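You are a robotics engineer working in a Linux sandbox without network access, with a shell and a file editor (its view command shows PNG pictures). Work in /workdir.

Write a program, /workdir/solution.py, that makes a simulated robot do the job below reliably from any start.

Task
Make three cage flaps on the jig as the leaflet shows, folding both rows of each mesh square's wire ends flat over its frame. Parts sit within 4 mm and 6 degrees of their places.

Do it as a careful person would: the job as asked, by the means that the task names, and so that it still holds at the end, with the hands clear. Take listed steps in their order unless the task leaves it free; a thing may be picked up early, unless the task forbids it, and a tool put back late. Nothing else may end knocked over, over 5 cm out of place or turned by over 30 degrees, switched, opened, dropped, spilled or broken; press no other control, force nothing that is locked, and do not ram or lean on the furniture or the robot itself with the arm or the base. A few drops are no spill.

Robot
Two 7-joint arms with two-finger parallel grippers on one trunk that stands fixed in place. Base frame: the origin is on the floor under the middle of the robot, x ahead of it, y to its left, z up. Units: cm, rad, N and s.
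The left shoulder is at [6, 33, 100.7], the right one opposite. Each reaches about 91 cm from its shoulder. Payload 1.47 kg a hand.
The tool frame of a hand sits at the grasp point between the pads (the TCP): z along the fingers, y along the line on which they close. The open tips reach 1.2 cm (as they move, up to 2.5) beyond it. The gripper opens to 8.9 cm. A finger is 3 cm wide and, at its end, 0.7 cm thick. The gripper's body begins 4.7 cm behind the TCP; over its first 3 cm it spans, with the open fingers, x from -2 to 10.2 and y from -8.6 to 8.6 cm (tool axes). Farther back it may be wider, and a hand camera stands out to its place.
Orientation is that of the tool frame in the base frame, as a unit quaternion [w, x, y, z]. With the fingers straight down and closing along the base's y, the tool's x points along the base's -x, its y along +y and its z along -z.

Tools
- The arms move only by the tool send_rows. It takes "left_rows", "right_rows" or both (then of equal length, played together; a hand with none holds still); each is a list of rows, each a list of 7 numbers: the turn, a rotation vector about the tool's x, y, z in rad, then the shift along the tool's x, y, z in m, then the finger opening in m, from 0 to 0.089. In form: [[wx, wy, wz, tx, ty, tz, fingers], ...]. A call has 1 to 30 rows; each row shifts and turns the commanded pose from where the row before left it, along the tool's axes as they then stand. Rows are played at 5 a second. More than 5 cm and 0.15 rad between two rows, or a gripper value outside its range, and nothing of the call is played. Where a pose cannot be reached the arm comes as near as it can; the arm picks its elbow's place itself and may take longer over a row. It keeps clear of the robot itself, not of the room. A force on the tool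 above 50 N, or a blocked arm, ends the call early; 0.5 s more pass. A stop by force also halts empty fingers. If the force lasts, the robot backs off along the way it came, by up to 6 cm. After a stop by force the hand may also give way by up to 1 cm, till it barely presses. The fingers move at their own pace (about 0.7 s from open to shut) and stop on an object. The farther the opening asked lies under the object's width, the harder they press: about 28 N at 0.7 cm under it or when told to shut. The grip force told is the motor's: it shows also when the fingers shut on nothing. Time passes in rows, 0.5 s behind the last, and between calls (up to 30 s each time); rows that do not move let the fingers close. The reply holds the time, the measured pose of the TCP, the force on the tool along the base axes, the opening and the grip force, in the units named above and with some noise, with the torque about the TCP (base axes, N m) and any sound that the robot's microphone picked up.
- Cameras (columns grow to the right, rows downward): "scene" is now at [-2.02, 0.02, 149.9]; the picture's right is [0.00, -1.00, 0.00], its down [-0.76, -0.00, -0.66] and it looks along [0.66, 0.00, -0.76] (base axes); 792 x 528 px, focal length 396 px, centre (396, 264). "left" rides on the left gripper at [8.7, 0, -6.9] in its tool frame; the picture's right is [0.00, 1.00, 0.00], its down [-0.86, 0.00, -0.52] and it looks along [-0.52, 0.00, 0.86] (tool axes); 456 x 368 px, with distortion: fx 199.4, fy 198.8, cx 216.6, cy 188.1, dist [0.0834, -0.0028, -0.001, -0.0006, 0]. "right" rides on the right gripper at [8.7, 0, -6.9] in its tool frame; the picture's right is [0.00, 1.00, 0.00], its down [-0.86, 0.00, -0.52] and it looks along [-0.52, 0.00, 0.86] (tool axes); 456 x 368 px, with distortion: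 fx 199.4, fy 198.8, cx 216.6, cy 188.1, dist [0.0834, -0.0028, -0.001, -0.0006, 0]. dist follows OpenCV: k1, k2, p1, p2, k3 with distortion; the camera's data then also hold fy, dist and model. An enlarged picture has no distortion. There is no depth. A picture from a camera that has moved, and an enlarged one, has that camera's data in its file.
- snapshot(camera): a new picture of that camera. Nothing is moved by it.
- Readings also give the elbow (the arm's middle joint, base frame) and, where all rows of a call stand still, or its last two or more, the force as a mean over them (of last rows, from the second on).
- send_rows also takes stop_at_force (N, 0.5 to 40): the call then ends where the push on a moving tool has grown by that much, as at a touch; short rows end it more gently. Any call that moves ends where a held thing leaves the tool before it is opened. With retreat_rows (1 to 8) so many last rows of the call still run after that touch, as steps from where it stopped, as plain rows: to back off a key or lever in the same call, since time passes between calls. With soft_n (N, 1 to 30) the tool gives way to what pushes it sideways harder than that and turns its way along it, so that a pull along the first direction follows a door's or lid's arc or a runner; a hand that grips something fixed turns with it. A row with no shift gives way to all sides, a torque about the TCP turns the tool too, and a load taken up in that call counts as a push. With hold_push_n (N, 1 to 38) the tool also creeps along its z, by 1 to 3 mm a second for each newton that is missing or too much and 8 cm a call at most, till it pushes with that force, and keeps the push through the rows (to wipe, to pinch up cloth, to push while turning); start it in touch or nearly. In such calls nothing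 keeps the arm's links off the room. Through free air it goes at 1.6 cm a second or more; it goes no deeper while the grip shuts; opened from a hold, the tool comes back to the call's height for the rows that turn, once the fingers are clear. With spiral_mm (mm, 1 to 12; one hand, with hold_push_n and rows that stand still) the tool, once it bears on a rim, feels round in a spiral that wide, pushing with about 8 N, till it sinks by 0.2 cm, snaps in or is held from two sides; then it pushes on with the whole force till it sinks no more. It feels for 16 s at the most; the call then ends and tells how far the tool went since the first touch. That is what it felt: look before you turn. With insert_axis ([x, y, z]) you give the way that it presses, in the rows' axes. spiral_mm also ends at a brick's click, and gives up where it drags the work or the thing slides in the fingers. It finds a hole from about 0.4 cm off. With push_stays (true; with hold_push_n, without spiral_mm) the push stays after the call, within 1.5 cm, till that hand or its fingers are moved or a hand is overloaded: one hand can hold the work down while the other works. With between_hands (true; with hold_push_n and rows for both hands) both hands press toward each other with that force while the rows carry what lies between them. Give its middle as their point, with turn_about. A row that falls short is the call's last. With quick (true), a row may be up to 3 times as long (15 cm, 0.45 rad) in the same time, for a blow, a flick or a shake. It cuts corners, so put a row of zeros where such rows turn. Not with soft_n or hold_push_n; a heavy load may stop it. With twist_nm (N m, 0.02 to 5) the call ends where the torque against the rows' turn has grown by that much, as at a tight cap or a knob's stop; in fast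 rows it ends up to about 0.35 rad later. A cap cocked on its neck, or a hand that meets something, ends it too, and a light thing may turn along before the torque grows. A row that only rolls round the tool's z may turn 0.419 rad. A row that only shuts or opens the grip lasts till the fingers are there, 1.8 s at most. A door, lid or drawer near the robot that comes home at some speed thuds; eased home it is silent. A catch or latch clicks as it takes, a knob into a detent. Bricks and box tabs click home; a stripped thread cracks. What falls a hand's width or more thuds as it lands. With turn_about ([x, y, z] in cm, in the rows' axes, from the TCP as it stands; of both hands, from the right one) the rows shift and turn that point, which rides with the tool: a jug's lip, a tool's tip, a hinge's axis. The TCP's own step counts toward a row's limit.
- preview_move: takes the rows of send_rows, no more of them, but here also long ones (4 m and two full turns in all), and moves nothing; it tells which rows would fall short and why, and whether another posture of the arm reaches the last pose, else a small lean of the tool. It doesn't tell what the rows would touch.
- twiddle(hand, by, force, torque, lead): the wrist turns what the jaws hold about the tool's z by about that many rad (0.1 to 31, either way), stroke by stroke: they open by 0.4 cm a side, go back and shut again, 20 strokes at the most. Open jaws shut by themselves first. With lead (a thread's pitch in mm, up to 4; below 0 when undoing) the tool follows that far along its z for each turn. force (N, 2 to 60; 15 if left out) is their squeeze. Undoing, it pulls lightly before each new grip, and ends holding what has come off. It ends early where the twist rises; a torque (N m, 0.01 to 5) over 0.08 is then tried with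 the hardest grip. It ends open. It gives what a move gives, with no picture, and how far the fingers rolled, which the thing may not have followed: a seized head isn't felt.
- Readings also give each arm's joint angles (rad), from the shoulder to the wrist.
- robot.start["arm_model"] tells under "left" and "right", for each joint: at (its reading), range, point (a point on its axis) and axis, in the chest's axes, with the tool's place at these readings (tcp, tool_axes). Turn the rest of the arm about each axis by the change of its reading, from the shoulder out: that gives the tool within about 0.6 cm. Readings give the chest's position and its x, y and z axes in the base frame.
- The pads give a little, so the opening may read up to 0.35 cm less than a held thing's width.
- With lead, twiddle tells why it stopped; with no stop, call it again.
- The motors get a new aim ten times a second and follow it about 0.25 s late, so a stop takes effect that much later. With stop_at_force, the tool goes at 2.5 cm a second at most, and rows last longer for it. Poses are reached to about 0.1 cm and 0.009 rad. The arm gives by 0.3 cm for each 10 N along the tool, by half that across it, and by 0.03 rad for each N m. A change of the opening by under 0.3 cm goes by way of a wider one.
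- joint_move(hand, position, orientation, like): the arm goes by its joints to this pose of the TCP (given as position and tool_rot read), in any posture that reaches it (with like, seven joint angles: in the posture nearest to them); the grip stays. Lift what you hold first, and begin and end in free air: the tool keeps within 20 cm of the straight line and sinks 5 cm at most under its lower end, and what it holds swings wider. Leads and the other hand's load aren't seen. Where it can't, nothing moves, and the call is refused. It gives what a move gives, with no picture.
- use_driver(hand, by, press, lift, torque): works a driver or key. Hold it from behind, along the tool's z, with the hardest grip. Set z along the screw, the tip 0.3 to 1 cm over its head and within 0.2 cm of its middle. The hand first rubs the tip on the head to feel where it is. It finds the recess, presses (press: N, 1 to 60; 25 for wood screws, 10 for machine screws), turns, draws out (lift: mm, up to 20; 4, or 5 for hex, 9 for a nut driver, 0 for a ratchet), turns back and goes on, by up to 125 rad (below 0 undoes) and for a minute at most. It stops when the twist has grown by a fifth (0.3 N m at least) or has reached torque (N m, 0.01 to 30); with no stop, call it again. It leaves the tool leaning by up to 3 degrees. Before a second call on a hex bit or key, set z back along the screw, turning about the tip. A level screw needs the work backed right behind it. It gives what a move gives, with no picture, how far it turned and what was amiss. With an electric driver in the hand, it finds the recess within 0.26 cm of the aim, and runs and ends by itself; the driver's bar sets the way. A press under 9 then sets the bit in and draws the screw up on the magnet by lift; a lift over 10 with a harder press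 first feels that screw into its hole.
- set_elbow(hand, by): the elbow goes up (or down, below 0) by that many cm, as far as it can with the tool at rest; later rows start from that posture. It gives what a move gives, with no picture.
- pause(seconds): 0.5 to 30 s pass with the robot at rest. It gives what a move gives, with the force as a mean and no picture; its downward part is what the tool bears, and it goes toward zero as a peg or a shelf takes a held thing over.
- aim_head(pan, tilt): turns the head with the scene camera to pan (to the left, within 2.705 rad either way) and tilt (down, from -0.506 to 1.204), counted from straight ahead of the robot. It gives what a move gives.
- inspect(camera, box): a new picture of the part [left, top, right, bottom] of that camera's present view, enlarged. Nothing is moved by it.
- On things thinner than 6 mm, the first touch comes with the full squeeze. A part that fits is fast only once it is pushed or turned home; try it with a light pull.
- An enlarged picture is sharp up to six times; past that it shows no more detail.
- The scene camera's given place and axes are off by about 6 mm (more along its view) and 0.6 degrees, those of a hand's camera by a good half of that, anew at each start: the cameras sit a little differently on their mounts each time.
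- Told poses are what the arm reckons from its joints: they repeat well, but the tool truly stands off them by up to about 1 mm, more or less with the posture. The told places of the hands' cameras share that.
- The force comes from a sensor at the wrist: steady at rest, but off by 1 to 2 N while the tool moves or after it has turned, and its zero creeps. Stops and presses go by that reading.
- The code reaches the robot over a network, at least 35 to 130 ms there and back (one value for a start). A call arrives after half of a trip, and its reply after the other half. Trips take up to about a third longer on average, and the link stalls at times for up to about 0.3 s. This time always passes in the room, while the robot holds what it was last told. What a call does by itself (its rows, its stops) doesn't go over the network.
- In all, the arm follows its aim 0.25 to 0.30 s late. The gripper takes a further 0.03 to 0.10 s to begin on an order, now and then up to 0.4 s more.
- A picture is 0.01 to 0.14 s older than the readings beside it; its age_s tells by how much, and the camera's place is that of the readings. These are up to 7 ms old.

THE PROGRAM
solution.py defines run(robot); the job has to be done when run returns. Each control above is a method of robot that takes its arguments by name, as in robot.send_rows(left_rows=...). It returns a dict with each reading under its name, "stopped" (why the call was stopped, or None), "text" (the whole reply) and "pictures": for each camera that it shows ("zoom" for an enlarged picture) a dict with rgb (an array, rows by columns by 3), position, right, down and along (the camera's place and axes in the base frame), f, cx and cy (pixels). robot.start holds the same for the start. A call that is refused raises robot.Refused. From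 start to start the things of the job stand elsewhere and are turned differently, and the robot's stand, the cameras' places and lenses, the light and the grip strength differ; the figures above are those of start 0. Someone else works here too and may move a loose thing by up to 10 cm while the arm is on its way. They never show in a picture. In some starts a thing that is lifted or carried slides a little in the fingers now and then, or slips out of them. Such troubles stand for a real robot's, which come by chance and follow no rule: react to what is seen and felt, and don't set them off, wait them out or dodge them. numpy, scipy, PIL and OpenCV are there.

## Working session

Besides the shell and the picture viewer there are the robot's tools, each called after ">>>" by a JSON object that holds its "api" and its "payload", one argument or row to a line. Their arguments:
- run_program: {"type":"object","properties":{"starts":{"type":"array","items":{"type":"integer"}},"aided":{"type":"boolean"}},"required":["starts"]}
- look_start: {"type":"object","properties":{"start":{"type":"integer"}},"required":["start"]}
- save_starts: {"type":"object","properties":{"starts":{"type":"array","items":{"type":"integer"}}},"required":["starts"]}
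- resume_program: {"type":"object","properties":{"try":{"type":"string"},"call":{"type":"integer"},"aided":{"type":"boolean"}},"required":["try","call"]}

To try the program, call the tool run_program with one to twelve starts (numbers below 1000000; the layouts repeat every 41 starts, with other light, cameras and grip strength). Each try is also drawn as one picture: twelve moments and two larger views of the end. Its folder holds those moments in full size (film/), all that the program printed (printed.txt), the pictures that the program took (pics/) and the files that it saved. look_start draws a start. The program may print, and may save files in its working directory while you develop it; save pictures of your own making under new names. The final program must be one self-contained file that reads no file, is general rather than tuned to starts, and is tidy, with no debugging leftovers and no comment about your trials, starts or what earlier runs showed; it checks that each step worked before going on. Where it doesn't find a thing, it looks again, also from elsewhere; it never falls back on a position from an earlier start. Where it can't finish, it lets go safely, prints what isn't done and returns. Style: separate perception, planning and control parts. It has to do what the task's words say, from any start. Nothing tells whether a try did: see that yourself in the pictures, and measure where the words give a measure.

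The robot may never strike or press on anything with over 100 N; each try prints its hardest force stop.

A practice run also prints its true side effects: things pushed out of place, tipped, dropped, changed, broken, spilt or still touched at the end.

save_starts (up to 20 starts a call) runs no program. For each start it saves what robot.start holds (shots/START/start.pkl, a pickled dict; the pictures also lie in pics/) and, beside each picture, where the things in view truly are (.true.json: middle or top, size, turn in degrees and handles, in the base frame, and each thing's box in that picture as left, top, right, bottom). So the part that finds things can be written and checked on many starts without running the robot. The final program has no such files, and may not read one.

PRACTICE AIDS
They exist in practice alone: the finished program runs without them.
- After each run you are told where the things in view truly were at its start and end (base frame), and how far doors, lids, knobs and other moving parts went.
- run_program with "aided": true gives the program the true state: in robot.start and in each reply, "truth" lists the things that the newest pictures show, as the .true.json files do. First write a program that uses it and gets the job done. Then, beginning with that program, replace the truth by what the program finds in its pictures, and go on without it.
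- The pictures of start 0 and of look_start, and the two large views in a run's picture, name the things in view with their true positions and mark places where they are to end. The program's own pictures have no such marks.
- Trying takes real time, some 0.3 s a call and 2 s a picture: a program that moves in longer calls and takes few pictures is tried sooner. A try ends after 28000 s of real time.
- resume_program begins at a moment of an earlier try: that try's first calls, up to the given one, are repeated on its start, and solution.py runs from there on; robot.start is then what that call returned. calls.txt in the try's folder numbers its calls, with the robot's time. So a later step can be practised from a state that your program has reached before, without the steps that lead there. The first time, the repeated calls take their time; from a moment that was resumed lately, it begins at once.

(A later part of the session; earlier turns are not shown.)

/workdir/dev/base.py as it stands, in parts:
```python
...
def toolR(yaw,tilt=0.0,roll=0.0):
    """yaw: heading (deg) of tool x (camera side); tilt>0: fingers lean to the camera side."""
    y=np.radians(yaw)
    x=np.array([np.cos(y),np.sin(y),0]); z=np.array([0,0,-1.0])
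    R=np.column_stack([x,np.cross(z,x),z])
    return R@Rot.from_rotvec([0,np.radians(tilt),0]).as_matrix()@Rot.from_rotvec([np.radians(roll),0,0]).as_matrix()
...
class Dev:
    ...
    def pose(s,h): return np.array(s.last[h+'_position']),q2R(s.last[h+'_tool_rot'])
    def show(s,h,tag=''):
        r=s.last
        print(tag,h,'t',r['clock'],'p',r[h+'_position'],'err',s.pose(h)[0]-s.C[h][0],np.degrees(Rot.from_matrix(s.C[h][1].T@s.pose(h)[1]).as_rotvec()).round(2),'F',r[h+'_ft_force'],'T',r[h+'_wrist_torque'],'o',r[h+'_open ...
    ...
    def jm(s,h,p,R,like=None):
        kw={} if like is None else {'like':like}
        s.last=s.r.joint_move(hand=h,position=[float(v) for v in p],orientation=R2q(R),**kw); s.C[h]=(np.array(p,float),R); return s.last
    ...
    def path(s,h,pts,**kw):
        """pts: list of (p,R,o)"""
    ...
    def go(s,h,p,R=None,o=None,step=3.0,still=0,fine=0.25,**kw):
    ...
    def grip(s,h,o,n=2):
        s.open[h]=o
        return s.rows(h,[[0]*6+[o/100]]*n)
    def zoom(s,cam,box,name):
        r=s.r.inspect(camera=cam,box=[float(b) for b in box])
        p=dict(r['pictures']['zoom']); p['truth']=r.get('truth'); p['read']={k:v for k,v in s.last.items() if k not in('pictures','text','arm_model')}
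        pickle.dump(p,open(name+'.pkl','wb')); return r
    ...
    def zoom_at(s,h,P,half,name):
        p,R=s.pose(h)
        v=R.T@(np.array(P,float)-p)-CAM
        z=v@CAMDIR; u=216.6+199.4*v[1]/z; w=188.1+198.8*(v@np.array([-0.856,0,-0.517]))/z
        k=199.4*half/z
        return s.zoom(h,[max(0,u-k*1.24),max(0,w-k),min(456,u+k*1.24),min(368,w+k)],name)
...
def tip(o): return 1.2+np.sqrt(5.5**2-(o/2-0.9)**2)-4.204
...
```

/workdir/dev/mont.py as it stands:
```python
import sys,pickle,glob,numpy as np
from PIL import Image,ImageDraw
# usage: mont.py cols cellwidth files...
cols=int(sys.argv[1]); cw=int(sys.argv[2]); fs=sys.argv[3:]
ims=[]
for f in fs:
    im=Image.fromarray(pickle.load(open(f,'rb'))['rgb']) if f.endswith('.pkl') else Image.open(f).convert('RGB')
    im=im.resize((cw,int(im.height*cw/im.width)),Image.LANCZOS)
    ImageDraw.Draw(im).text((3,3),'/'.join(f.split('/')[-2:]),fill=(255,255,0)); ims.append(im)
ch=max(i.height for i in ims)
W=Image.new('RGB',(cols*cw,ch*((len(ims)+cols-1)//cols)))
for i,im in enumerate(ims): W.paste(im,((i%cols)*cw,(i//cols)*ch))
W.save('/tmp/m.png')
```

>>> {"api": "resume_program", "payload": {
  "try": "005_start4",
  "call": 54,
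  "aided": true
}}

```text
start 4: the program ran to its end; ended at 86 s after 25 calls; force stops 0; side effects: none; picture: runs/006_start4/film.png
truly, at the start (base frame, cm): pronged mesh square middle [58.6, 30.9, 75.4], turned -64.0 degrees; bent flap frame middle [79.1, 37.3, 77.3], turned -90.0 degrees; pronged mesh square middle [74.5, 26.2, 75.4], turned 100.0 degrees; bent flap frame middle [79.1, -25.7, 77.3], turned -90.0 degrees; pronged mesh square middle [54.3, -36.5, 75.4], turned 5.0 degrees; bent flap frame middle [79.1, -37.4, 77.3], turned -90.0 degrees; flap jig middle [68.5, 0.7, 77.1], turned -90.0 degrees
truly, at the end (base frame, cm): pronged mesh square middle [65.1, 12.6, 78.4], turned -90.0 degrees; bent flap frame middle [72.1, 12.8, 78.5], turned -91.0 degrees; pronged mesh square middle [74.5, 26.2, 75.4], turned 100.0 degrees; bent flap frame middle [79.1, -25.7, 77.3], turned -90.0 degrees; pronged mesh square middle [54.3, -36.5, 75.4], turned 5.0 degrees; bent flap frame middle [79.1, -37.4, 77.3], turned -90.0 degrees; row of wire ends middle [65.1, 9.3, 79.0], turned to 40.1 degrees (shut -30.0, open 105.0); row of wire ends middle [65.1, 15.8, 78.9], turned to 63.9 degrees (shut -30.0, open 105.0); flap jig middle [68.5, 0.8, 77.1], turned -90.0 degrees; row of wire ends middle [75.1, 22.7, 76.1], turned to -0.0 degrees (shut -30.0, open 105.0); cage flap job board middle [78.5, 0.0, 75.6], turned -90.0 degrees; row of wire ends middle [73.9, 29.7, 76.1], turned to 0.0 degrees (shut -30.0, open 105.0); leaflet middle [95.8, 4.0, 88.5], turned -90.0 degrees
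truly, parts that move: row of wire ends turns from -30 (shut) to 105 (open) degrees: -0 at the start, -0 to -0 on the way, -0 at the end; row of wire ends turns from -30 (shut) to 105 (open) degrees: -0 at the start, -0 to -0 on the way, -0 at the end; row of wire ends turns from -30 (shut) to 105 (open) degrees: 0 at the start, 0 to 0 on the way, 0 at the end; row of wire ends turns from -30 (shut) to 105 (open) degrees: -0 at the start, -0 to -0 on the way, -0 at the end; row of wire ends turns from -30 (shut) to 105 (open) degrees: -0 at the start, -0 to -0 on the way, -0 at the end; row of wire ends turns from -30 (shut) to 105 (open) degrees: -0 at the start, -0 to -0 on the way, -0 at the end; row of wire ends turns from -30 (shut) to 105 (open) degrees: -0 at the start, -0 to -0 on the way, -0 at the end; row of wire ends turns from -30 (shut) to 105 (open) degrees: -0 at the start, -0 to -0 on the way, -0 at the end
[65.1, 16.0, 79.3] None None 0.0 None
fold6.6 left t 76.0 p [64.88, 12.41, 80.94] err [-0.07   0.01  -0.055] [0.11 0.11 0.  ] F [0.1, 0.0, -0.3] T [-0.01, 0.03, 0.0] o 7.04 g 16.5 stop 
     pronged mesh square [65.1, 12.4, 78.6] -90.0 0 None [78.4, 78.9]
     bent flap frame [72.2, 12.6, 78.7] -90.0 0 None [78.5, 78.8]
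     row of wire ends [65.1, 8.9, 79.3] None None 18.3 None
     row of wire ends [65.1, 15.9, 79.3] None None 18.2 None
fold6.2 left t 77.3 p [64.84, 12.36, 81.08] err [0. 0. 0.] [0. 0. 0.] F [0.2, -0.1, 0.0] T [0.01, 0.03, 0.01] o 6.23 g 0.1 stop stopped in row 3 (left hand): the held thing left the tool; 
     pronged mesh square [65.1, 12.6, 78.4] -90.0 0 None [78.2, 78.7]
     bent flap frame [72.2, 12.7, 78.5] -91.0 0 None [78.4, 78.6]
     row of wire ends [65.1, 9.3, 79.0] None None 40.0 None
     row of wire ends [65.1, 15.8, 78.9] None None 61.9 None
fold5.8 left t 79.2 p [65.0, 12.41, 81.25] err [0.05  0.01  0.081] [-0.11  0.34 -0.11] F [-0.1, -0.9, 2.2] T [-0.05, 0.01, 0.01] o 5.83 g 1.1 stop 
     pronged mesh square [65.1, 12.6, 78.4] -90.0 0 None [78.2, 78.7]
     bent flap frame [72.2, 12.8, 78.5] -91.0 0 None [78.4, 78.6]
     row of wire ends [65.1, 9.3, 79.0] None None 40.1 None
     row of wire ends [65.1, 15.8, 78.9] None None 61.9 None
fold5.4 left t 81.2 p [64.95, 12.27, 81.36] err [ 0.    -0.13   0.117] [-0.34  0.34  0.11] F [0.4, -2.9, 0.9] T [-0.07, 0.0, 0.02] o 5.39 g 1.4 stop 
     pronged mesh square [65.1, 12.6, 78.4] -90.0 0 None [78.2, 78.7]
     bent flap frame [72.1, 12.8, 78.5] -91.0 0 None [78.4, 78.6]
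     row of wire ends [65.1, 9.3, 79.0] None None 40.1 None
     row of wire ends [65.1, 15.8, 78.9] None None 63.9 None
press left t 83.1 p [65.04, 12.24, 81.26] err [ 0.09  -0.16   0.667] [-0.23  0.46  0.  ] F [-3.4, -1.4, 9.9] T [0.0, 0.08, 0.03] o 5.49 g 3.4 stop 
     pronged mesh square [65.1, 12.6, 78.4] -90.0 0 None [78.2, 78.7]
     bent flap frame [72.2, 12.8, 78.5] -91.0 0 None [78.3, 78.6]
     row of wire ends [65.1, 9.3, 79.0] None None 40.1 None
     row of wire ends [65.1, 15.8, 78.9] None None 63.9 None
up left t 84.8 p [65.01, 12.44, 84.2] err [0.06 0.04 0.  ] [-0.11  0.34  0.  ] F [-0.1, 0.0, 0.0] T [0.0, -0.01, 0.0] o 5.36 g 0.1 stop 
     pronged mesh square [65.1, 12.6, 78.4] -90.0 0 None [78.2, 78.7]
     bent flap frame [72.1, 12.8, 78.5] -91.0 0 None [78.4, 78.6]
     row of wire ends [65.1, 9.3, 79.0] None None 40.1 None
     row of wire ends [65.1, 15.8, 78.9] None None 63.9 None
```

```bash
cd /workdir; head -22 runs/006_start4/printed.txt; cat runs/006_start4/calls.txt | tail -26 | head -12; python3 dev/mont.py 3 600 runs/006_start4/{f4,f5,k6.6,k5.8,p1,s}.pkl
```

```text
down left t 65.4 p [64.78, 12.39, 80.94] err [ 0.01  -0.005 -0.   ] [0.11 0.   0.  ] F [0.0, 0.2, 0.7] T [-0.02, 0.01, 0.0] o 5.67 g 0.0 stop stopped in row 11 (left hand): the force on the tool changed
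     pronged mesh square [65.1, 12.4, 78.4] -90.0 0 None [78.2, 78.7]
     bent flap frame [72.2, 12.7, 79.3] -90.0 0 None [79.1, 79.4]
     row of wire ends [65.1, 8.8, 79.1] None None -0.0 None
     row of wire ends [65.1, 16.0, 79.1] None None 0.0 None
let left t 67.2 p [64.82, 12.37, 81.12] err [ 0.05  -0.025  0.18 ] [-0.    0.23  0.  ] F [0.0, 0.5, 3.0] T [-0.02, 0.03, 0.0] o 4.59 g 0.7 stop 
up left t 68.8 p [64.94, 12.4, 84.23] err [-0.01  0.    0.03] [0.11 0.11 0.  ] F [0.1, 0.0, -0.3] T [-0.01, 0.01, -0.01] o 4.8 g 0.1 stop 
     pronged mesh square [65.1, 12.4, 78.4] -90.0 0 None [78.2, 78.7]
     bent flap frame [72.2, 12.6, 78.5] -90.0 0 None [78.4, 78.6]
     row of wire ends [65.1, 8.8, 79.1] None None -0.0 None
     row of wire ends [65.1, 16.0, 79.1] None None 0.0 None
beside left t 71.7 p [64.9, 12.37, 80.34] err [-0.05  -0.03  -0.106] [0.11 0.11 0.  ] F [-0.1, -0.1, -0.2] T [0.01, -0.01, 0.0] o 8.4 g 0.0 stop 
fold7.4 left t 72.9 p [64.91, 12.43, 80.66] err [-0.04  0.03 -0.12] [0.11 0.11 0.  ] F [-0.1, 0.0, -0.2] T [0.0, -0.01, 0.0] o 7.41 g 0.1 stop 
     pronged mesh square [65.1, 12.4, 78.4] -90.0 0 None [78.2, 78.7]
     bent flap frame [72.2, 12.6, 78.5] -90.0 0 None [78.4, 78.6]
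     row of wire ends [65.1, 8.8, 79.1] None None -0.0 None
     row of wire ends [65.1, 16.0, 79.1] None None 0.0 None
fold7.0 left t 74.1 p [64.9, 12.42, 80.85] err [-0.05   0.02  -0.043] [0.11 0.11 0.  ] F [0.0, -0.1, -0.1] T [0.0, 0.0, -0.01] o 7.28 g 10.4 stop 
     pronged mesh square [65.1, 12.4, 78.6] -90.0 0 None [78.4, 78.8]
     bent flap frame [72.2, 12.6, 78.7] -90.0 0 None [78.5, 78.8]
     row of wire ends [65.1, 8.8, 79.3] None None 0.0 None
     row of wire ends [65.1, 16.0, 79.3] None None 0.0 None
54 62.7 s send_rows
55 65.4 s send_rows
56 65.5 s inspect
57 67.2 s send_rows
58 68.8 s send_rows
59 70.0 s send_rows
60 70.1 s inspect
61 71.7 s send_rows
62 72.9 s send_rows
63 72.9 s inspect
64 74.1 s send_rows
65 74.2 s inspect
```

View /tmp/m.png

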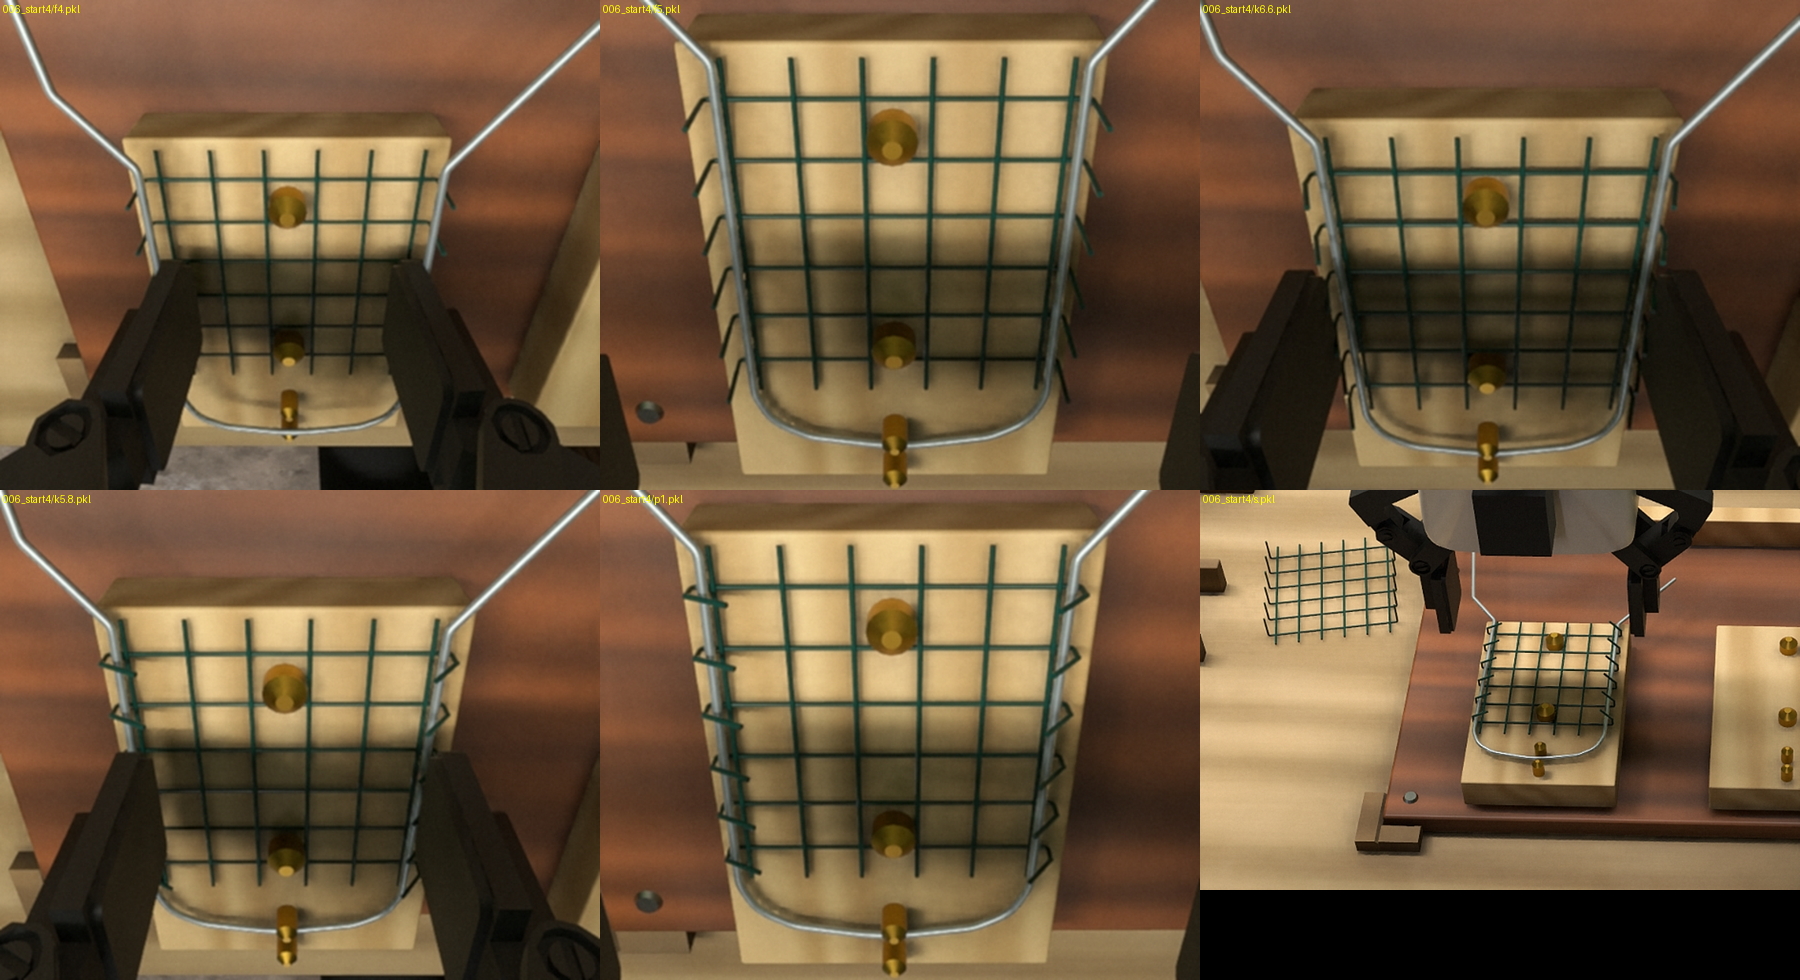

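```bash
cd /workdir; cat >> dev/base.py <<'E'
def brief(r,P,rad=8):
    o=[]
    for t in r.get('truth') or []:
        if np.linalg.norm(np.array(t['centre'][:2])-P[:2])<rad or 'jig' in t['name']:
            o.append(f"row{t['now']}" if 'now' in t else f"{t['name'].split()[-1]}{t['centre']}{t['yaw']},{t['tilt']}")
    print('     ',' '.join(o))
E
cat > dev/e5.py <<'E'
def run(robot):
    d=Dev(robot); h='left'
    R=toolR(0); B=np.array([64.95,12.4,78.2])
    s=0.55
    d.go(h,B+[0,0,0.5+s+tip(7.35)],R,step=1,o=7.8); d.show(h,'beside')
    for th in (15,30,45,60,75,90):
        t=np.radians(th)
        o=2*(3.61-s*np.sin(t)+0.06*np.cos(t)); z=0.5+s*np.cos(t)+0.06*np.sin(t)
        d.path(h,[(B+[0,0,z+tip(o)-0.3*np.sin(t)],R,o-0.2*np.cos(t))]*2); d.show(h,f'fold{th} {o:.2f}')
        r=d.zoom(h,[110,120,330,300],f'k{th}'); brief(r,B)
    for dz in (0.5,0.7,0.9,1.1):
        d.path(h,[(B+[0,0,z+tip(o)-dz],R,o)]*3); d.show(h,f'press{dz}')
        r=d.zoom(h,[110,120,330,300],f'p{dz}'); brief(r,B)
    d.go(h,B+[0,0,6],R,step=1); d.show(h,'up')
    d.grip(h,8.9,2)
    r=d.zoom_at(h,B,5,'p1'); brief(r,B,8)
    r=d.zoom('scene',[320,220,390,290],'s')
E
cat dev/base.py dev/e5.py > solution.py
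```

```text
(no output)
```

>>> {"api": "resume_program", "payload": {
  "try": "006_start4",
  "call": 60,
  "aided": true
}}

```text
start 4: the program ran to its end; ended at 88 s after 25 calls; force stops 0; side effects: none; picture: runs/007_start4/film.png
truly, at the start (base frame, cm): pronged mesh square middle [58.6, 30.9, 75.4], turned -64.0 degrees; bent flap frame middle [79.1, 37.3, 77.3], turned -90.0 degrees; pronged mesh square middle [74.5, 26.2, 75.4], turned 100.0 degrees; bent flap frame middle [79.1, -25.7, 77.3], turned -90.0 degrees; pronged mesh square middle [54.3, -36.5, 75.4], turned 5.0 degrees; bent flap frame middle [79.1, -37.4, 77.3], turned -90.0 degrees; flap jig middle [68.5, 0.7, 77.1], turned -90.0 degrees
truly, at the end (base frame, cm): pronged mesh square middle [65.1, 12.4, 78.4], turned -90.0 degrees; bent flap frame middle [72.2, 12.6, 78.5], turned -90.0 degrees; pronged mesh square middle [74.5, 26.2, 75.4], turned 100.0 degrees; bent flap frame middle [79.1, -25.7, 77.3], turned -90.0 degrees; pronged mesh square middle [54.3, -36.5, 75.4], turned 5.0 degrees; bent flap frame middle [79.1, -37.4, 77.3], turned -90.0 degrees; row of wire ends middle [65.1, 9.1, 79.0], turned to 36.7 degrees (shut -30.0, open 105.0); row of wire ends middle [65.1, 15.7, 79.0], turned to 43.0 degrees (shut -30.0, open 105.0); flap jig middle [68.5, 0.7, 77.1], turned -90.0 degrees; row of wire ends middle [75.1, 22.7, 76.1], turned to -0.0 degrees (shut -30.0, open 105.0); cage flap job board middle [78.5, 0.0, 75.6], turned -90.0 degrees; row of wire ends middle [73.9, 29.7, 76.1], turned to 0.0 degrees (shut -30.0, open 105.0); leaflet middle [95.8, 4.0, 88.5], turned -90.0 degrees
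truly, parts that move: row of wire ends turns from -30 (shut) to 105 (open) degrees: -0 at the start, -0 to -0 on the way, -0 at the end; row of wire ends turns from -30 (shut) to 105 (open) degrees: -0 at the start, -0 to -0 on the way, -0 at the end; row of wire ends turns from -30 (shut) to 105 (open) degrees: -0 at the start, -0 to -0 on the way, -0 at the end; row of wire ends turns from -30 (shut) to 105 (open) degrees: -0 at the start, -0 to 36.7 on the way, 36.7 at the end; row of wire ends turns from -30 (shut) to 105 (open) degrees: 0 at the start, 0 to 43 on the way, 43 at the end; row of wire ends turns from -30 (shut) to 105 (open) degrees: 36.7 at the start, 36.7 to 36.7 on the way, 36.7 at the end; row of wire ends turns from -30 (shut) to 105 (open) degrees: 38.3 at the start, 38.3 to 42.7 on the way, 42.7 at the end; row of wire ends turns from -30 (shut) to 105 (open) degrees: 36.7 at the start, 36.7 to 36.7 on the way, 36.7 at the end
4, 78.4]-90.0,0 frame[72.2, 12.6, 78.5]-90.0,0 row21.4 row18.5 jig[68.5, 0.7, 77.1]-90.0,0
fold45 6.53 left t 75.9 p [64.99, 12.44, 81.01] err [0.04  0.04  0.129] [-0.34  0.    0.  ] F [-1.0, 0.9, 4.0] T [0.03, 0.04, 0.01] o 6.79 g 13.7 stop 
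      square[65.1, 12.4, 78.4]-90.0,0 frame[72.2, 12.6, 78.5]-90.0,0 row23.8 row24.0 jig[68.5, 0.7, 77.1]-90.0,0
fold60 6.33 left t 77.5 p [65.01, 12.44, 81.02] err [0.06  0.04  0.244] [-0.34  0.11 -0.11] F [-1.8, 1.2, 5.6] T [0.03, 0.1, 0.01] o 6.57 g 11.5 stop 
      square[65.1, 12.4, 78.4]-90.0,0 frame[72.2, 12.6, 78.5]-90.0,0 row34.8 row36.0 jig[68.5, 0.7, 77.1]-90.0,0
fold75 6.19 left t 78.6 p [65.01, 12.44, 81.02] err [0.06 0.04 0.37] [-0.34  0.11 -0.11] F [-2.6, 1.8, 7.1] T [0.0, 0.11, 0.01] o 6.57 g 16.3 stop 
      square[65.1, 12.4, 78.4]-90.0,0 frame[72.2, 12.6, 78.5]-90.0,0 row35.5 row36.6 jig[68.5, 0.7, 77.1]-90.0,0
fold90 6.12 left t 79.7 p [65.01, 12.43, 81.02] err [0.06  0.03  0.506] [-0.34  0.23 -0.11] F [-2.8, 2.1, 9.5] T [0.03, 0.09, 0.0] o 6.57 g 16.3 stop 
      square[65.1, 12.4, 78.4]-90.0,0 frame[72.2, 12.6, 78.5]-90.0,0 row36.1 row36.6 jig[68.5, 0.7, 77.1]-90.0,0
press0.5 left t 80.9 p [65.02, 12.42, 81.01] err [0.07  0.02  0.696] [-0.46  0.23 -0.11] F [-4.2, 2.6, 12.5] T [0.05, 0.16, 0.01] o 6.51 g 16.0 stop 
      square[65.1, 12.4, 78.4]-90.0,0 frame[72.2, 12.5, 78.5]-90.0,0 row37.1 row36.7 jig[68.5, 0.7, 77.1]-90.0,0
press0.7 left t 82.2 p [65.03, 12.41, 81.01] err [0.08  0.01  0.896] [-0.46  0.34 -0.11] F [-5.8, 3.5, 15.6] T [0.03, 0.22, 0.0] o 6.51 g 15.1 stop 
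      square[65.2, 12.4, 78.4]-90.0,0 frame[72.2, 12.5, 78.5]-90.0,0 row38.3 row36.7 jig[68.5, 0.7, 77.1]-90.0,0
press0.9 left t 83.5 p [65.07, 12.38, 80.98] err [ 0.12  -0.02   1.066] [-0.46  0.34 -0.11] F [-7.8, 4.3, 18.8] T [0.01, 0.24, 0.0] o 6.51 g 15.0 stop 
      square[65.2, 12.4, 78.4]-90.0,0 frame[72.3, 12.5, 78.5]-90.0,0 row39.6 row36.7 jig[68.5, 0.7, 77.1]-90.0,0
press1.1 left t 84.7 p [65.08, 12.36, 80.96] err [ 0.13  -0.04   1.246] [-0.46  0.34 -0.11] F [-9.5, 4.8, 21.4] T [0.05, 0.26, 0.02] o 6.51 g 15.3 stop 
      square[65.2, 12.4, 78.4]-90.0,0 frame[72.3, 12.5, 78.5]-90.0,0 row42.7 row36.7 jig[68.5, 0.7, 77.1]-90.0,0
up left t 86.2 p [64.91, 12.41, 81.91] err [0. 0. 0.] [0. 0. 0.] F [-0.1, 0.4, -0.5] T [-0.05, -0.01, 0.0] o 6.17 g 0.0 stop stopped in row 5 (left hand): the held thing left the tool; 
      square[65.1, 12.4, 78.4]-90.0,0 frame[72.2, 12.6, 78.5]-90.0,0 row36.7 row43.0 jig[68.5, 0.7, 77.1]-90.0,0
```

```bash
cd /workdir; head -5 runs/007_start4/printed.txt; tail -3 runs/007_start4/calls.txt; cat > dev/e6.py <<'E'
def run(robot):
    d=Dev(robot); h='left'
    R=toolR(0); B=np.array([65.05,12.4,78.2])
    o=5.7
    d.go(h,B+[0,0,1.8+tip(o)],R,step=1,o=8.0)
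    d.go(h,B+[0,0,1.5+tip(o)],R,step=1,o=o,still=2); d.show(h,'above')
    d.go(h,B+[0,0,0.8+tip(o)],R,step=0.1,stop_at_force=2); d.show(h,'touch')
    print('tip height',d.pose(h)[0][2]-tip(o)-78.2)
    for z,o in ((0.8,5.7),(0.5,5.7),(0.5,5.35),(0.2,5.35),(0.2,5.0),(-0.2,5.0),(-0.6,5.0),(-1.0,5.0),(-1.4,5.0)):
        d.path(h,[(B+[-0.1*(1-z),0.05*(1-z),z+tip(o)],R,o)]*3); d.show(h,f'press{z},{o}')
        print('tip height',d.pose(h)[0][2]-tip(d.last[h+'_opening'])-78.2)
        r=d.zoom(h,[110,120,330,300],f'p{z}_{o}'); brief(r,B)
    d.go(h,B+[0,0,6],R,step=1); d.show(h,'up')
    d.go(h,B+[0,0,6],R,step=1); d.show(h,'up')
    d.grip(h,8.9,2)
    r=d.zoom_at(h,B,5,'p1'); brief(r,B,8)
    r=d.zoom('scene',[320,220,390,290],'s')
E
cat dev/base.py dev/e6.py > solution.py
```

```text
beside left t 71.5 p [64.96, 12.44, 80.9] err [ 0.01   0.04  -0.095] [-0.34  0.    0.  ] F [-0.2, 0.1, -0.3] T [-0.01, -0.02, 0.0] o 7.81 g 0.1 stop 
fold15 7.05 left t 72.6 p [64.96, 12.45, 80.92] err [ 0.01   0.05  -0.078] [-0.34  0.    0.  ] F [-0.2, 0.2, 0.2] T [0.01, -0.01, 0.0] o 7.16 g 12.3 stop 
      square[65.1, 12.4, 78.4]-90.0,0 frame[72.2, 12.6, 78.5]-90.0,0 row3.0 row7.5 jig[68.5, 0.7, 77.1]-90.0,0
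fold30 6.77 left t 74.6 p [64.98, 12.42, 81.01] err [0.03  0.02  0.052] [-0.34  0.    0.  ] F [-0.3, 0.4, 2.4] T [0.0, 0.0, 0.0] o 6.88 g 9.1 stop 
      square[65.1, 12.4, 78.4]-90.0,0 frame[72.2, 12.6, 78.5]-90.0,0 row21.4 row18.5 jig[68.5, 0.7, 77.1]-90.0,0
83 87.4 s send_rows
84 87.5 s inspect
85 87.6 s inspect
```

>>> {"api": "resume_program", "payload": {
  "try": "007_start4",
  "call": 83,
  "aided": true
}}

```text
start 4: the program ran to its end; ended at 108 s after 26 calls; force stops 0; side effects: none; picture: runs/008_start4/film.png
truly, at the start (base frame, cm): pronged mesh square middle [58.6, 30.9, 75.4], turned -64.0 degrees; bent flap frame middle [79.1, 37.3, 77.3], turned -90.0 degrees; pronged mesh square middle [74.5, 26.2, 75.4], turned 100.0 degrees; bent flap frame middle [79.1, -25.7, 77.3], turned -90.0 degrees; pronged mesh square middle [54.3, -36.5, 75.4], turned 5.0 degrees; bent flap frame middle [79.1, -37.4, 77.3], turned -90.0 degrees; flap jig middle [68.5, 0.7, 77.1], turned -90.0 degrees
truly, at the end (base frame, cm): pronged mesh square middle [65.1, 12.5, 78.4], turned -90.0 degrees; bent flap frame middle [72.3, 12.8, 78.5], turned -90.0 degrees; pronged mesh square middle [74.5, 26.2, 75.4], turned 100.0 degrees; bent flap frame middle [79.1, -25.7, 77.3], turned -90.0 degrees; pronged mesh square middle [54.3, -36.5, 75.4], turned 5.0 degrees; bent flap frame middle [79.1, -37.4, 77.3], turned -90.0 degrees; row of wire ends middle [65.1, 15.7, 78.9], turned to 62.7 degrees (shut -30.0, open 105.0); row of wire ends middle [65.1, 9.3, 78.8], turned to 80.8 degrees (shut -30.0, open 105.0); flap jig middle [68.5, 0.8, 77.1], turned -90.0 degrees; row of wire ends middle [75.1, 22.7, 76.1], turned to 0.0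 degrees (shut -30.0, open 105.0); row of wire ends middle [73.9, 29.7, 76.1], turned to 0.0 degrees (shut -30.0, open 105.0); cage flap job board middle [78.5, 0.0, 75.6], turned -90.0 degrees; leaflet middle [95.8, 4.0, 88.5], turned -90.0 degrees
truly, parts that move: row of wire ends turns from -30 (shut) to 105 (open) degrees: -0 at the start, -0 to 55.7 on the way, 55.7 at the end; row of wire ends turns from -30 (shut) to 105 (open) degrees: 0 at the start, 0 to 61 on the way, 61 at the end; row of wire ends turns from -30 (shut) to 105 (open) degrees: -0 at the start, -0 to -0 on the way, 0 at the end; row of wire ends turns from -30 (shut) to 105 (open) degrees: 36.7 at the start, 36.7 to 36.7 on the way, 36.7 at the end; row of wire ends turns from -30 (shut) to 105 (open) degrees: 38.3 at the start, 38.3 to 42.7 on the way, 42.7 at the end; row of wire ends turns from -30 (shut) to 105 (open) degrees: 36.7 at the start, 36.7 to 36.7 on the way, 36.7 at the end; row of wire ends turns from -30 (shut) to 105 (open) degrees: 36.7 at the start, 36.7 to 69 on the way, 69 at the end; row of wire ends turns from -30 (shut) to 105 (open) degrees: 43 at the start, 43 to 62.7 on the way, 62.7 at the end
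6 g 0.2 stop stopped in row 3 (left hand): the held thing left the tool; 
tip height 0.990001537279241
      square[65.1, 12.4, 78.4]-90.0,0 frame[72.3, 12.7, 78.5]-90.0,0 row55.7 row61.0 jig[68.5, 0.8, 77.1]-90.0,0
press0.2,5.35 left t 96.9 p [65.19, 12.23, 81.3] err [ 0.22  -0.21   0.698] [-0.34  0.57 -0.23] F [0.3, -0.8, 7.2] T [0.12, 0.05, -0.01] o 5.36 g 2.0 stop 
tip height 0.9000015372792376
      square[65.1, 12.4, 78.4]-90.0,0 frame[72.3, 12.7, 78.5]-90.0,0 row55.7 row61.0 jig[68.5, 0.8, 77.1]-90.0,0
press0.2,5.0 left t 98.4 p [65.19, 11.94, 81.42] err [0. 0. 0.] [0. 0. 0.] F [0.2, 0.2, -0.2] T [-0.01, 0.02, 0.0] o 4.99 g 0.0 stop stopped in row 3 (left hand): the held thing left the tool; 
tip height 0.9603534503160205
      square[65.1, 12.6, 78.4]-90.0,0 frame[72.3, 12.8, 78.5]-90.0,0 row58.1 row62.7 jig[68.5, 0.8, 77.1]-90.0,0
press-0.2,5.0 left t 99.7 p [65.18, 12.1, 81.1] err [ 0.25  -0.36   0.842] [-0.57  0.46  0.34] F [-0.3, -2.2, 9.6] T [-0.32, 0.1, 0.01] o 5.08 g 3.3 stop 
tip height 0.6542000038096631
      square[65.1, 12.6, 78.4]-90.0,1 frame[72.3, 12.9, 78.5]-90.0,1 row58.1 row62.7 jig[68.5, 0.8, 77.1]-90.0,0
press-0.6,5.0 left t 101.2 p [65.19, 11.94, 80.98] err [ 0.3   -0.54   1.122] [-0.92  0.69  0.34] F [0.2, -4.1, 12.5] T [-0.44, 0.11, 0.01] o 5.15 g 4.4 stop 
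tip height 0.5452620794699072
      square[65.1, 12.6, 78.4]-90.0,1 frame[72.3, 12.9, 78.5]-90.0,1 row58.1 row62.7 jig[68.5, 0.8, 77.1]-90.0,0
press-1.0,5.0 left t 102.4 p [65.18, 11.63, 80.8] err [ 0.33  -0.87   1.342] [-1.15  0.8   0.46] F [0.3, -7.3, 14.6] T [-0.42, 0.15, 0.04] o 5.27 g 5.9 stop 
tip height 0.38482621481138324
      square[65.1, 12.7, 78.4]-90.0,1 frame[72.3, 12.9, 78.5]-90.0,1 row58.1 row62.7 jig[68.5, 0.8, 77.1]-90.0,0
press-1.4,5.0 left t 104.2 p [65.18, 11.52, 80.73] err [ 0.37  -1.     1.672] [-1.15  0.92  0.34] F [-2.0, -7.2, 19.9] T [-0.43, 0.29, 0.02] o 5.15 g 8.8 stop 
tip height 0.29526207946990723
      square[65.1, 12.6, 78.4]-90.0,0 frame[72.3, 12.9, 78.5]-90.0,0 row69.0 row62.7 jig[68.5, 0.8, 77.1]-90.0,0
up left t 105.4 p [65.09, 11.6, 81.18] err [0. 0. 0.] [0. 0. 0.] F [0.4, -5.1, 1.1] T [-0.04, 0.02, 0.05] o 5.08 g 2.0 stop stopped in row 3 (left hand): the held thing left the tool; 
up left t 106.8 p [65.15, 12.82, 84.04] err [ 0.1   0.42 -0.16] [ 0.34  0.11 -0.34] F [0.1, -0.2, 0.0] T [0.03, 0.01, -0.01] o 4.99 g 0.1 stop 
      square[65.1, 12.5, 78.4]-90.0,0 frame[72.3, 12.8, 78.5]-90.0,0 row62.7 row80.8 jig[68.5, 0.8, 77.1]-90.0,0
```

```bash
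cd /workdir; head -12 runs/008_start4/printed.txt; python3 dev/mont.py 3 600 runs/008_start4/{p0.8_5.7,p0.5_5.7,p0.2_5.35,p-0.2_5.0,p-1.0_5.0,p-1.4_5.0}.pkl
```

```text
above left t 89.4 p [65.01, 12.45, 81.88] err [-0.04   0.05   0.041] [0.23 0.11 0.  ] F [0.0, 0.1, -0.2] T [-0.01, 0.0, 0.0] o 5.64 g 0.0 stop 
touch left t 91.2 p [65.05, 12.4, 81.5] err [0. 0. 0.] [0.11 0.11 0.  ] F [0.2, -0.3, 0.4] T [0.0, -0.01, 0.0] o 5.74 g 1.4 stop stopped in row 6 (left hand): the force on the tool changed 
tip height 1.1612867083610325
press0.8,5.7 left t 92.4 p [65.08, 12.4, 81.47] err [ 0.05  -0.01   0.331] [0.11 0.23 0.11] F [-0.5, -0.6, 3.7] T [0.01, 0.01, 0.0] o 5.77 g 1.3 stop 
tip height 1.1446944914540325
      square[65.1, 12.6, 78.4]-90.0,0 frame[72.2, 12.7, 78.5]-91.0,0 row36.7 row43.0 jig[68.5, 0.7, 77.1]-90.0,0
press0.5,5.7 left t 93.7 p [65.1, 12.38, 81.41] err [ 0.1   -0.045  0.571] [0.23 0.23 0.  ] F [-1.0, -0.2, 7.6] T [0.07, 0.06, 0.0] o 5.8 g 3.4 stop 
tip height 1.0905246170201934
      square[65.1, 12.6, 78.4]-90.0,0 frame[72.2, 12.7, 78.5]-91.0,0 row36.7 row43.0 jig[68.5, 0.7, 77.1]-90.0,0
press0.5,5.35 left t 95.2 p [65.12, 12.1, 81.39] err [0. 0. 0.] [0. 0. 0.] F [-0.2, 0.2, 0.4] T [0.03, 0.0, -0.01] o 5.36 g 0.2 stop stopped in row 3 (left hand): the held thing left the tool; 
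tip height 0.990001537279241
      square[65.1, 12.4, 78.4]-90.0,0 frame[72.3, 12.7, 78.5]-90.0,0 row55.7 row61.0 jig[68.5, 0.8, 77.1]-90.0,0
```

View /tmp/m.png

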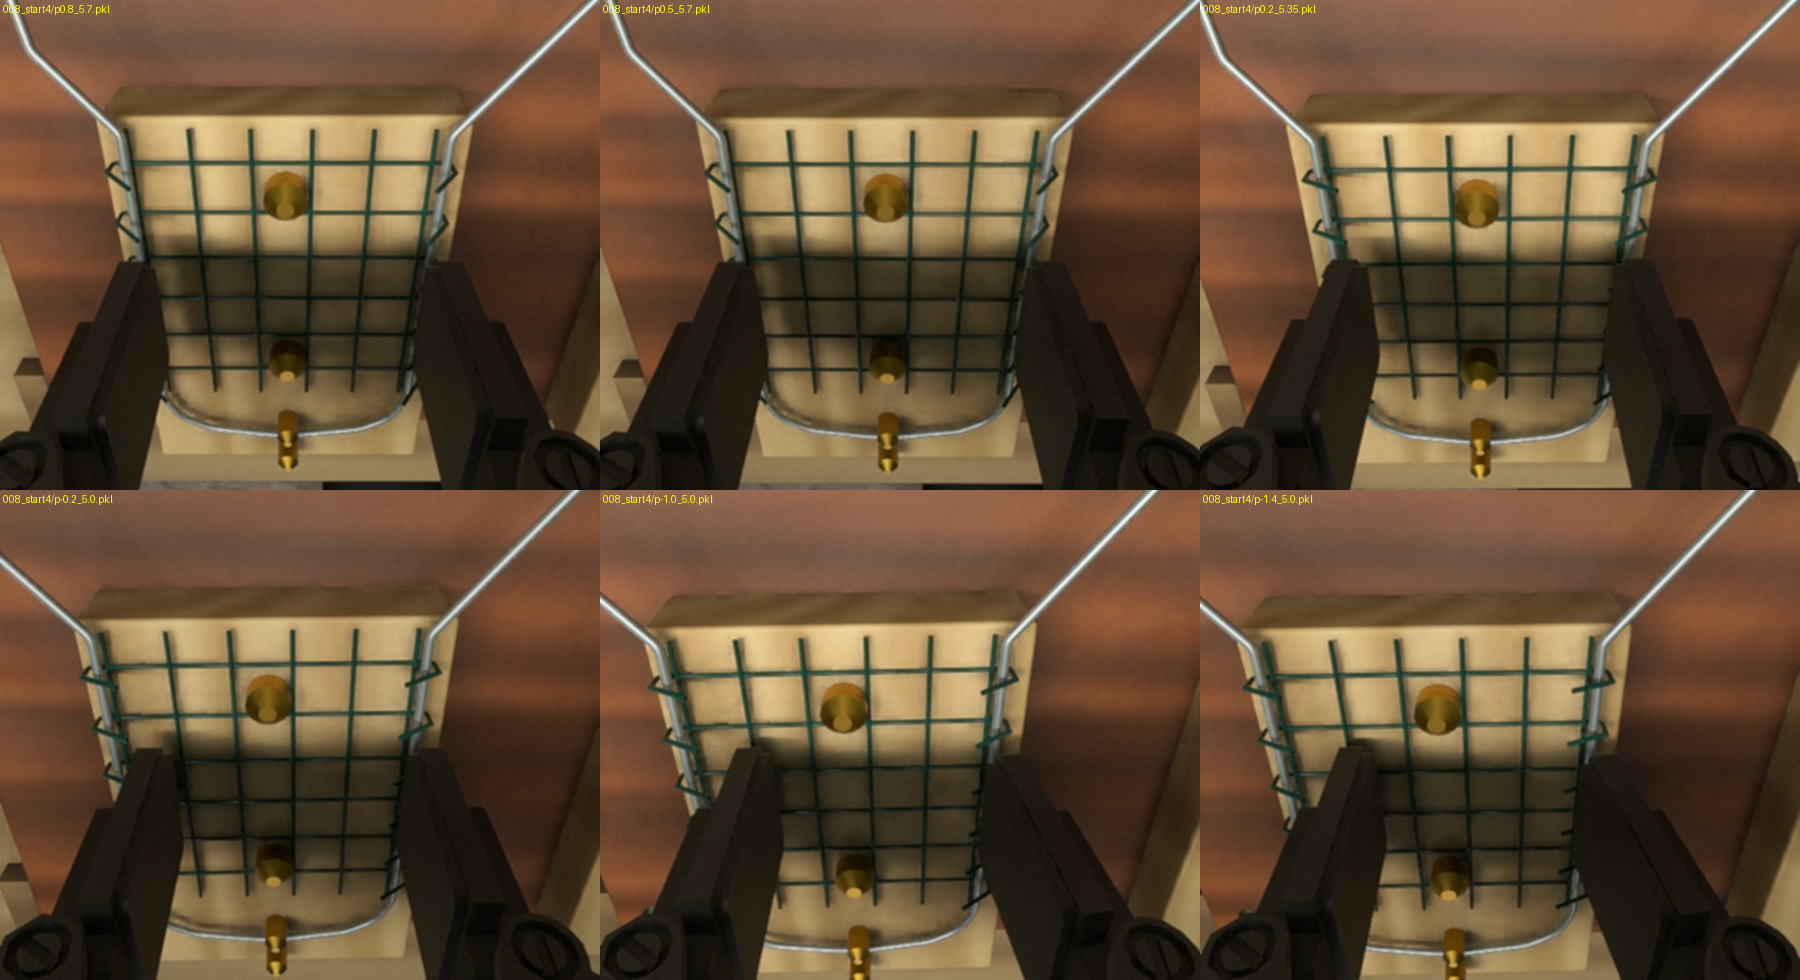

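```bash
cd /workdir; cat > dev/e7.py <<'E'
def run(robot):
    d=Dev(robot); h='left'
    R=toolR(0); B=np.array([65.0,12.4,78.2])
    d.jm(h,B+[0,0,5],R)
    p=B+[0,0,1.05+tip(7.35)]
    d.go(h,p,R,step=1,o=7.8); d.show(h,'beside')
    d.path(h,[(p,R,o) for o in (7.0,6.6,6.2,5.8,5.4,5.4)]); d.show(h,'pinch'); print(d.last['stopped'])
    r=d.zoom(h,[110,120,330,300],f'k'); brief(r,B)
    d.go(h,B+[0,0,5],R,step=1); d.show(h,'up'); print(d.last['stopped'])
    d.go(h,B+[0,0,5],R,step=1)
    d.grip(h,0,2)
    for sg in (1,-1):
        d.go(h,B+[0,sg*2.8,1.6+tip(0)],R,step=1); d.show(h,'over')
        d.go(h,B+[0,sg*2.8,0.3+tip(0)],R,step=0.12,stop_at_force=2); d.show(h,'touch')
        print('tip height',d.pose(h)[0][2]-tip(0)-78.2)
        for z in (0.5,0.2,-0.1,-0.4,-0.7,-1.0):
            d.path(h,[(B+[0,sg*(2.8-0.1*(1-z)),z+tip(0)],R,0)]*3); d.show(h,f'press{z}')
            print('tip height',d.pose(h)[0][2]-tip(0)-78.2,end='')
            r=d.zoom(h,[110,120,330,300],f'p{sg}_{z}'); brief(r,B)
        d.go(h,B+[0,sg*2.8,2+tip(0)],R,step=1); d.show(h,'up')
    d.go(h,B+[0,0,6],R,step=1,o=8.9,still=2); d.show(h,'up')
    r=d.zoom_at(h,B,5,'end'); brief(r,B,8)
E
cat dev/base.py dev/e7.py > solution.py
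```

```text
(no output)
```

>>> {"api": "resume_program", "payload": {
  "try": "006_start4",
  "call": 60,
  "aided": true
}}

```text
start 4: the program ran to its end; ended at 105 s after 39 calls; force stops 0; side effects: none; picture: runs/009_start4/film.png
truly, at the start (base frame, cm): pronged mesh square middle [58.6, 30.9, 75.4], turned -64.0 degrees; bent flap frame middle [79.1, 37.3, 77.3], turned -90.0 degrees; pronged mesh square middle [74.5, 26.2, 75.4], turned 100.0 degrees; bent flap frame middle [79.1, -25.7, 77.3], turned -90.0 degrees; pronged mesh square middle [54.3, -36.5, 75.4], turned 5.0 degrees; bent flap frame middle [79.1, -37.4, 77.3], turned -90.0 degrees; flap jig middle [68.5, 0.7, 77.1], turned -90.0 degrees
truly, at the end (base frame, cm): pronged mesh square middle [65.0, 12.6, 78.4], turned -90.0 degrees; bent flap frame middle [72.1, 13.0, 78.5], turned -90.0 degrees; pronged mesh square middle [74.5, 26.2, 75.4], turned 100.0 degrees; bent flap frame middle [79.1, -25.7, 77.3], turned -90.0 degrees; pronged mesh square middle [54.3, -36.5, 75.4], turned 5.0 degrees; bent flap frame middle [79.1, -37.4, 77.3], turned -90.0 degrees; row of wire ends middle [65.0, 9.5, 78.7], turned to 90.3 degrees (shut -30.0, open 105.0); row of wire ends middle [65.0, 15.8, 78.6], turned to 102.7 degrees (shut -30.0, open 105.0); flap jig middle [68.5, 0.8, 77.1], turned -90.0 degrees; row of wire ends middle [75.1, 22.7, 76.1], turned to -0.0 degrees (shut -30.0, open 105.0); cage flap job board middle [78.5, 0.0, 75.6], turned -90.0 degrees; leaflet middle [95.8, 4.0, 88.5], turned -90.0 degrees
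truly, parts that move: row of wire ends turns from -30 (shut) to 105 (open) degrees: -0 at the start, -0 to 47.6 on the way, 47.6 at the end; row of wire ends turns from -30 (shut) to 105 (open) degrees: 0 at the start, 0 to 0 on the way, 0 at the end; row of wire ends turns from -30 (shut) to 105 (open) degrees: -0 at the start, -0 to -0 on the way, -0 at the end; row of wire ends turns from -30 (shut) to 105 (open) degrees: 47.6 at the start, 47.6 to 47.6 on the way, 47.6 at the end; row of wire ends turns from -30 (shut) to 105 (open) degrees: 56.4 at the start, 56.4 to 102.7 on the way, 102.7 at the end; row of wire ends turns from -30 (shut) to 105 (open) degrees: 56.4 at the start, 56.4 to 56.4 on the way, 56.4 at the end; row of wire ends turns from -30 (shut) to 105 (open) degrees: 47.6 at the start, 47.6 to 47.6 on the way, 47.6 at the end; row of wire ends turns from -30 (shut) to 105 (open) degrees: 57 at the start, 57 to 57.1 on the way, 57.1 at the end
.04  0.048] [ 0.    0.   -0.23] F [0.2, 0.0, -0.2] T [0.0, 0.04, -0.01] o 0.0 g 20.3 stop 
touch left t 94.4 p [65.05, 9.58, 81.71] err [ 0.05 -0.02  0.  ] [ 0.    0.   -0.23] F [0.0, -0.4, 0.4] T [0.0, 0.0, 0.0] o 0.0 g 20.5 stop stopped in row 6 (left hand): the force on the tool changed 
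tip height 1.0881360134997777
press0.5 left t 95.6 p [65.14, 9.4, 81.64] err [ 0.14  -0.25   0.518] [-0.34  0.34 -0.11] F [-0.5, -2.0, 6.7] T [-0.04, 0.03, 0.0] o 0.0 g 20.8 stop 
tip height 1.0181360134997846      square[64.9, 12.6, 78.4]-90.0,0 frame[72.0, 12.9, 78.5]-90.0,0 row47.7 row102.7 jig[68.5, 0.7, 77.1]-90.0,0
press0.2 left t 96.9 p [65.22, 9.35, 81.57] err [ 0.22  -0.33   0.748] [-0.46  0.46 -0.11] F [-0.7, -2.4, 8.9] T [-0.04, 0.04, 0.02] o 0.0 g 21.2 stop 
tip height 0.9481360134997772      square[64.9, 12.6, 78.4]-90.0,0 frame[72.0, 13.0, 78.5]-90.0,0 row47.7 row102.7 jig[68.5, 0.7, 77.1]-90.0,0
press-0.1 left t 98.2 p [65.24, 9.31, 81.54] err [ 0.24  -0.4    1.018] [-0.46  0.57 -0.11] F [-0.5, -2.9, 11.4] T [-0.04, 0.08, 0.02] o 0.0 g 20.6 stop 
tip height 0.9181360134997902      square[64.9, 12.6, 78.4]-90.0,0 frame[72.1, 13.0, 78.5]-90.0,0 row47.7 row102.7 jig[68.5, 0.8, 77.1]-90.0,0
press-0.4 left t 99.4 p [65.25, 9.47, 81.14] err [ 0.25  -0.27   0.918] [-0.46  0.46 -0.11] F [-0.7, -2.0, 10.8] T [-0.03, 0.08, 0.01] o 0.0 g 21.8 stop 
tip height 0.5181360134997846      square[65.0, 12.6, 78.4]-90.0,0 frame[72.1, 13.0, 78.5]-90.0,0 row85.1 row102.7 jig[68.5, 0.8, 77.1]-90.0,0
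press-0.7 left t 100.7 p [65.29, 9.48, 81.09] err [ 0.29  -0.29   1.168] [-0.46  0.46 -0.11] F [-2.0, -1.8, 14.4] T [-0.04, 0.17, 0.03] o 0.0 g 21.9 stop 
tip height 0.4681360134997874      square[65.0, 12.6, 78.4]-90.0,1 frame[72.1, 13.0, 78.5]-90.0,1 row88.3 row102.7 jig[68.5, 0.8, 77.1]-90.0,0
press-1.0 left t 101.9 p [65.35, 9.48, 81.06] err [ 0.35  -0.32   1.438] [-0.46  0.57 -0.11] F [-2.0, -1.4, 17.5] T [-0.04, 0.22, 0.03] o 0.0 g 22.1 stop 
tip height 0.43813601349978626      square[65.1, 12.6, 78.4]-90.0,1 frame[72.2, 13.0, 78.5]-90.0,1 row90.3 row102.7 jig[68.5, 0.8, 77.1]-90.0,0
up left t 103.4 p [65.04, 9.61, 82.6] err [ 0.04   0.01  -0.022] [ 0.    0.11 -0.23] F [-0.1, 0.1, 0.0] T [-0.02, -0.01, -0.01] o 0.0 g 20.8 stop 
up left t 105.2 p [65.01, 12.45, 84.2] err [0.01 0.05 0.  ] [ 0.    0.11 -0.11] F [0.1, -0.2, 0.2] T [0.03, 0.01, 0.0] o 8.87 g 0.1 stop 
      square[65.0, 12.6, 78.4]-90.0,0 frame[72.1, 13.0, 78.5]-90.0,0 row90.3 row102.7 jig[68.5, 0.8, 77.1]-90.0,0
```

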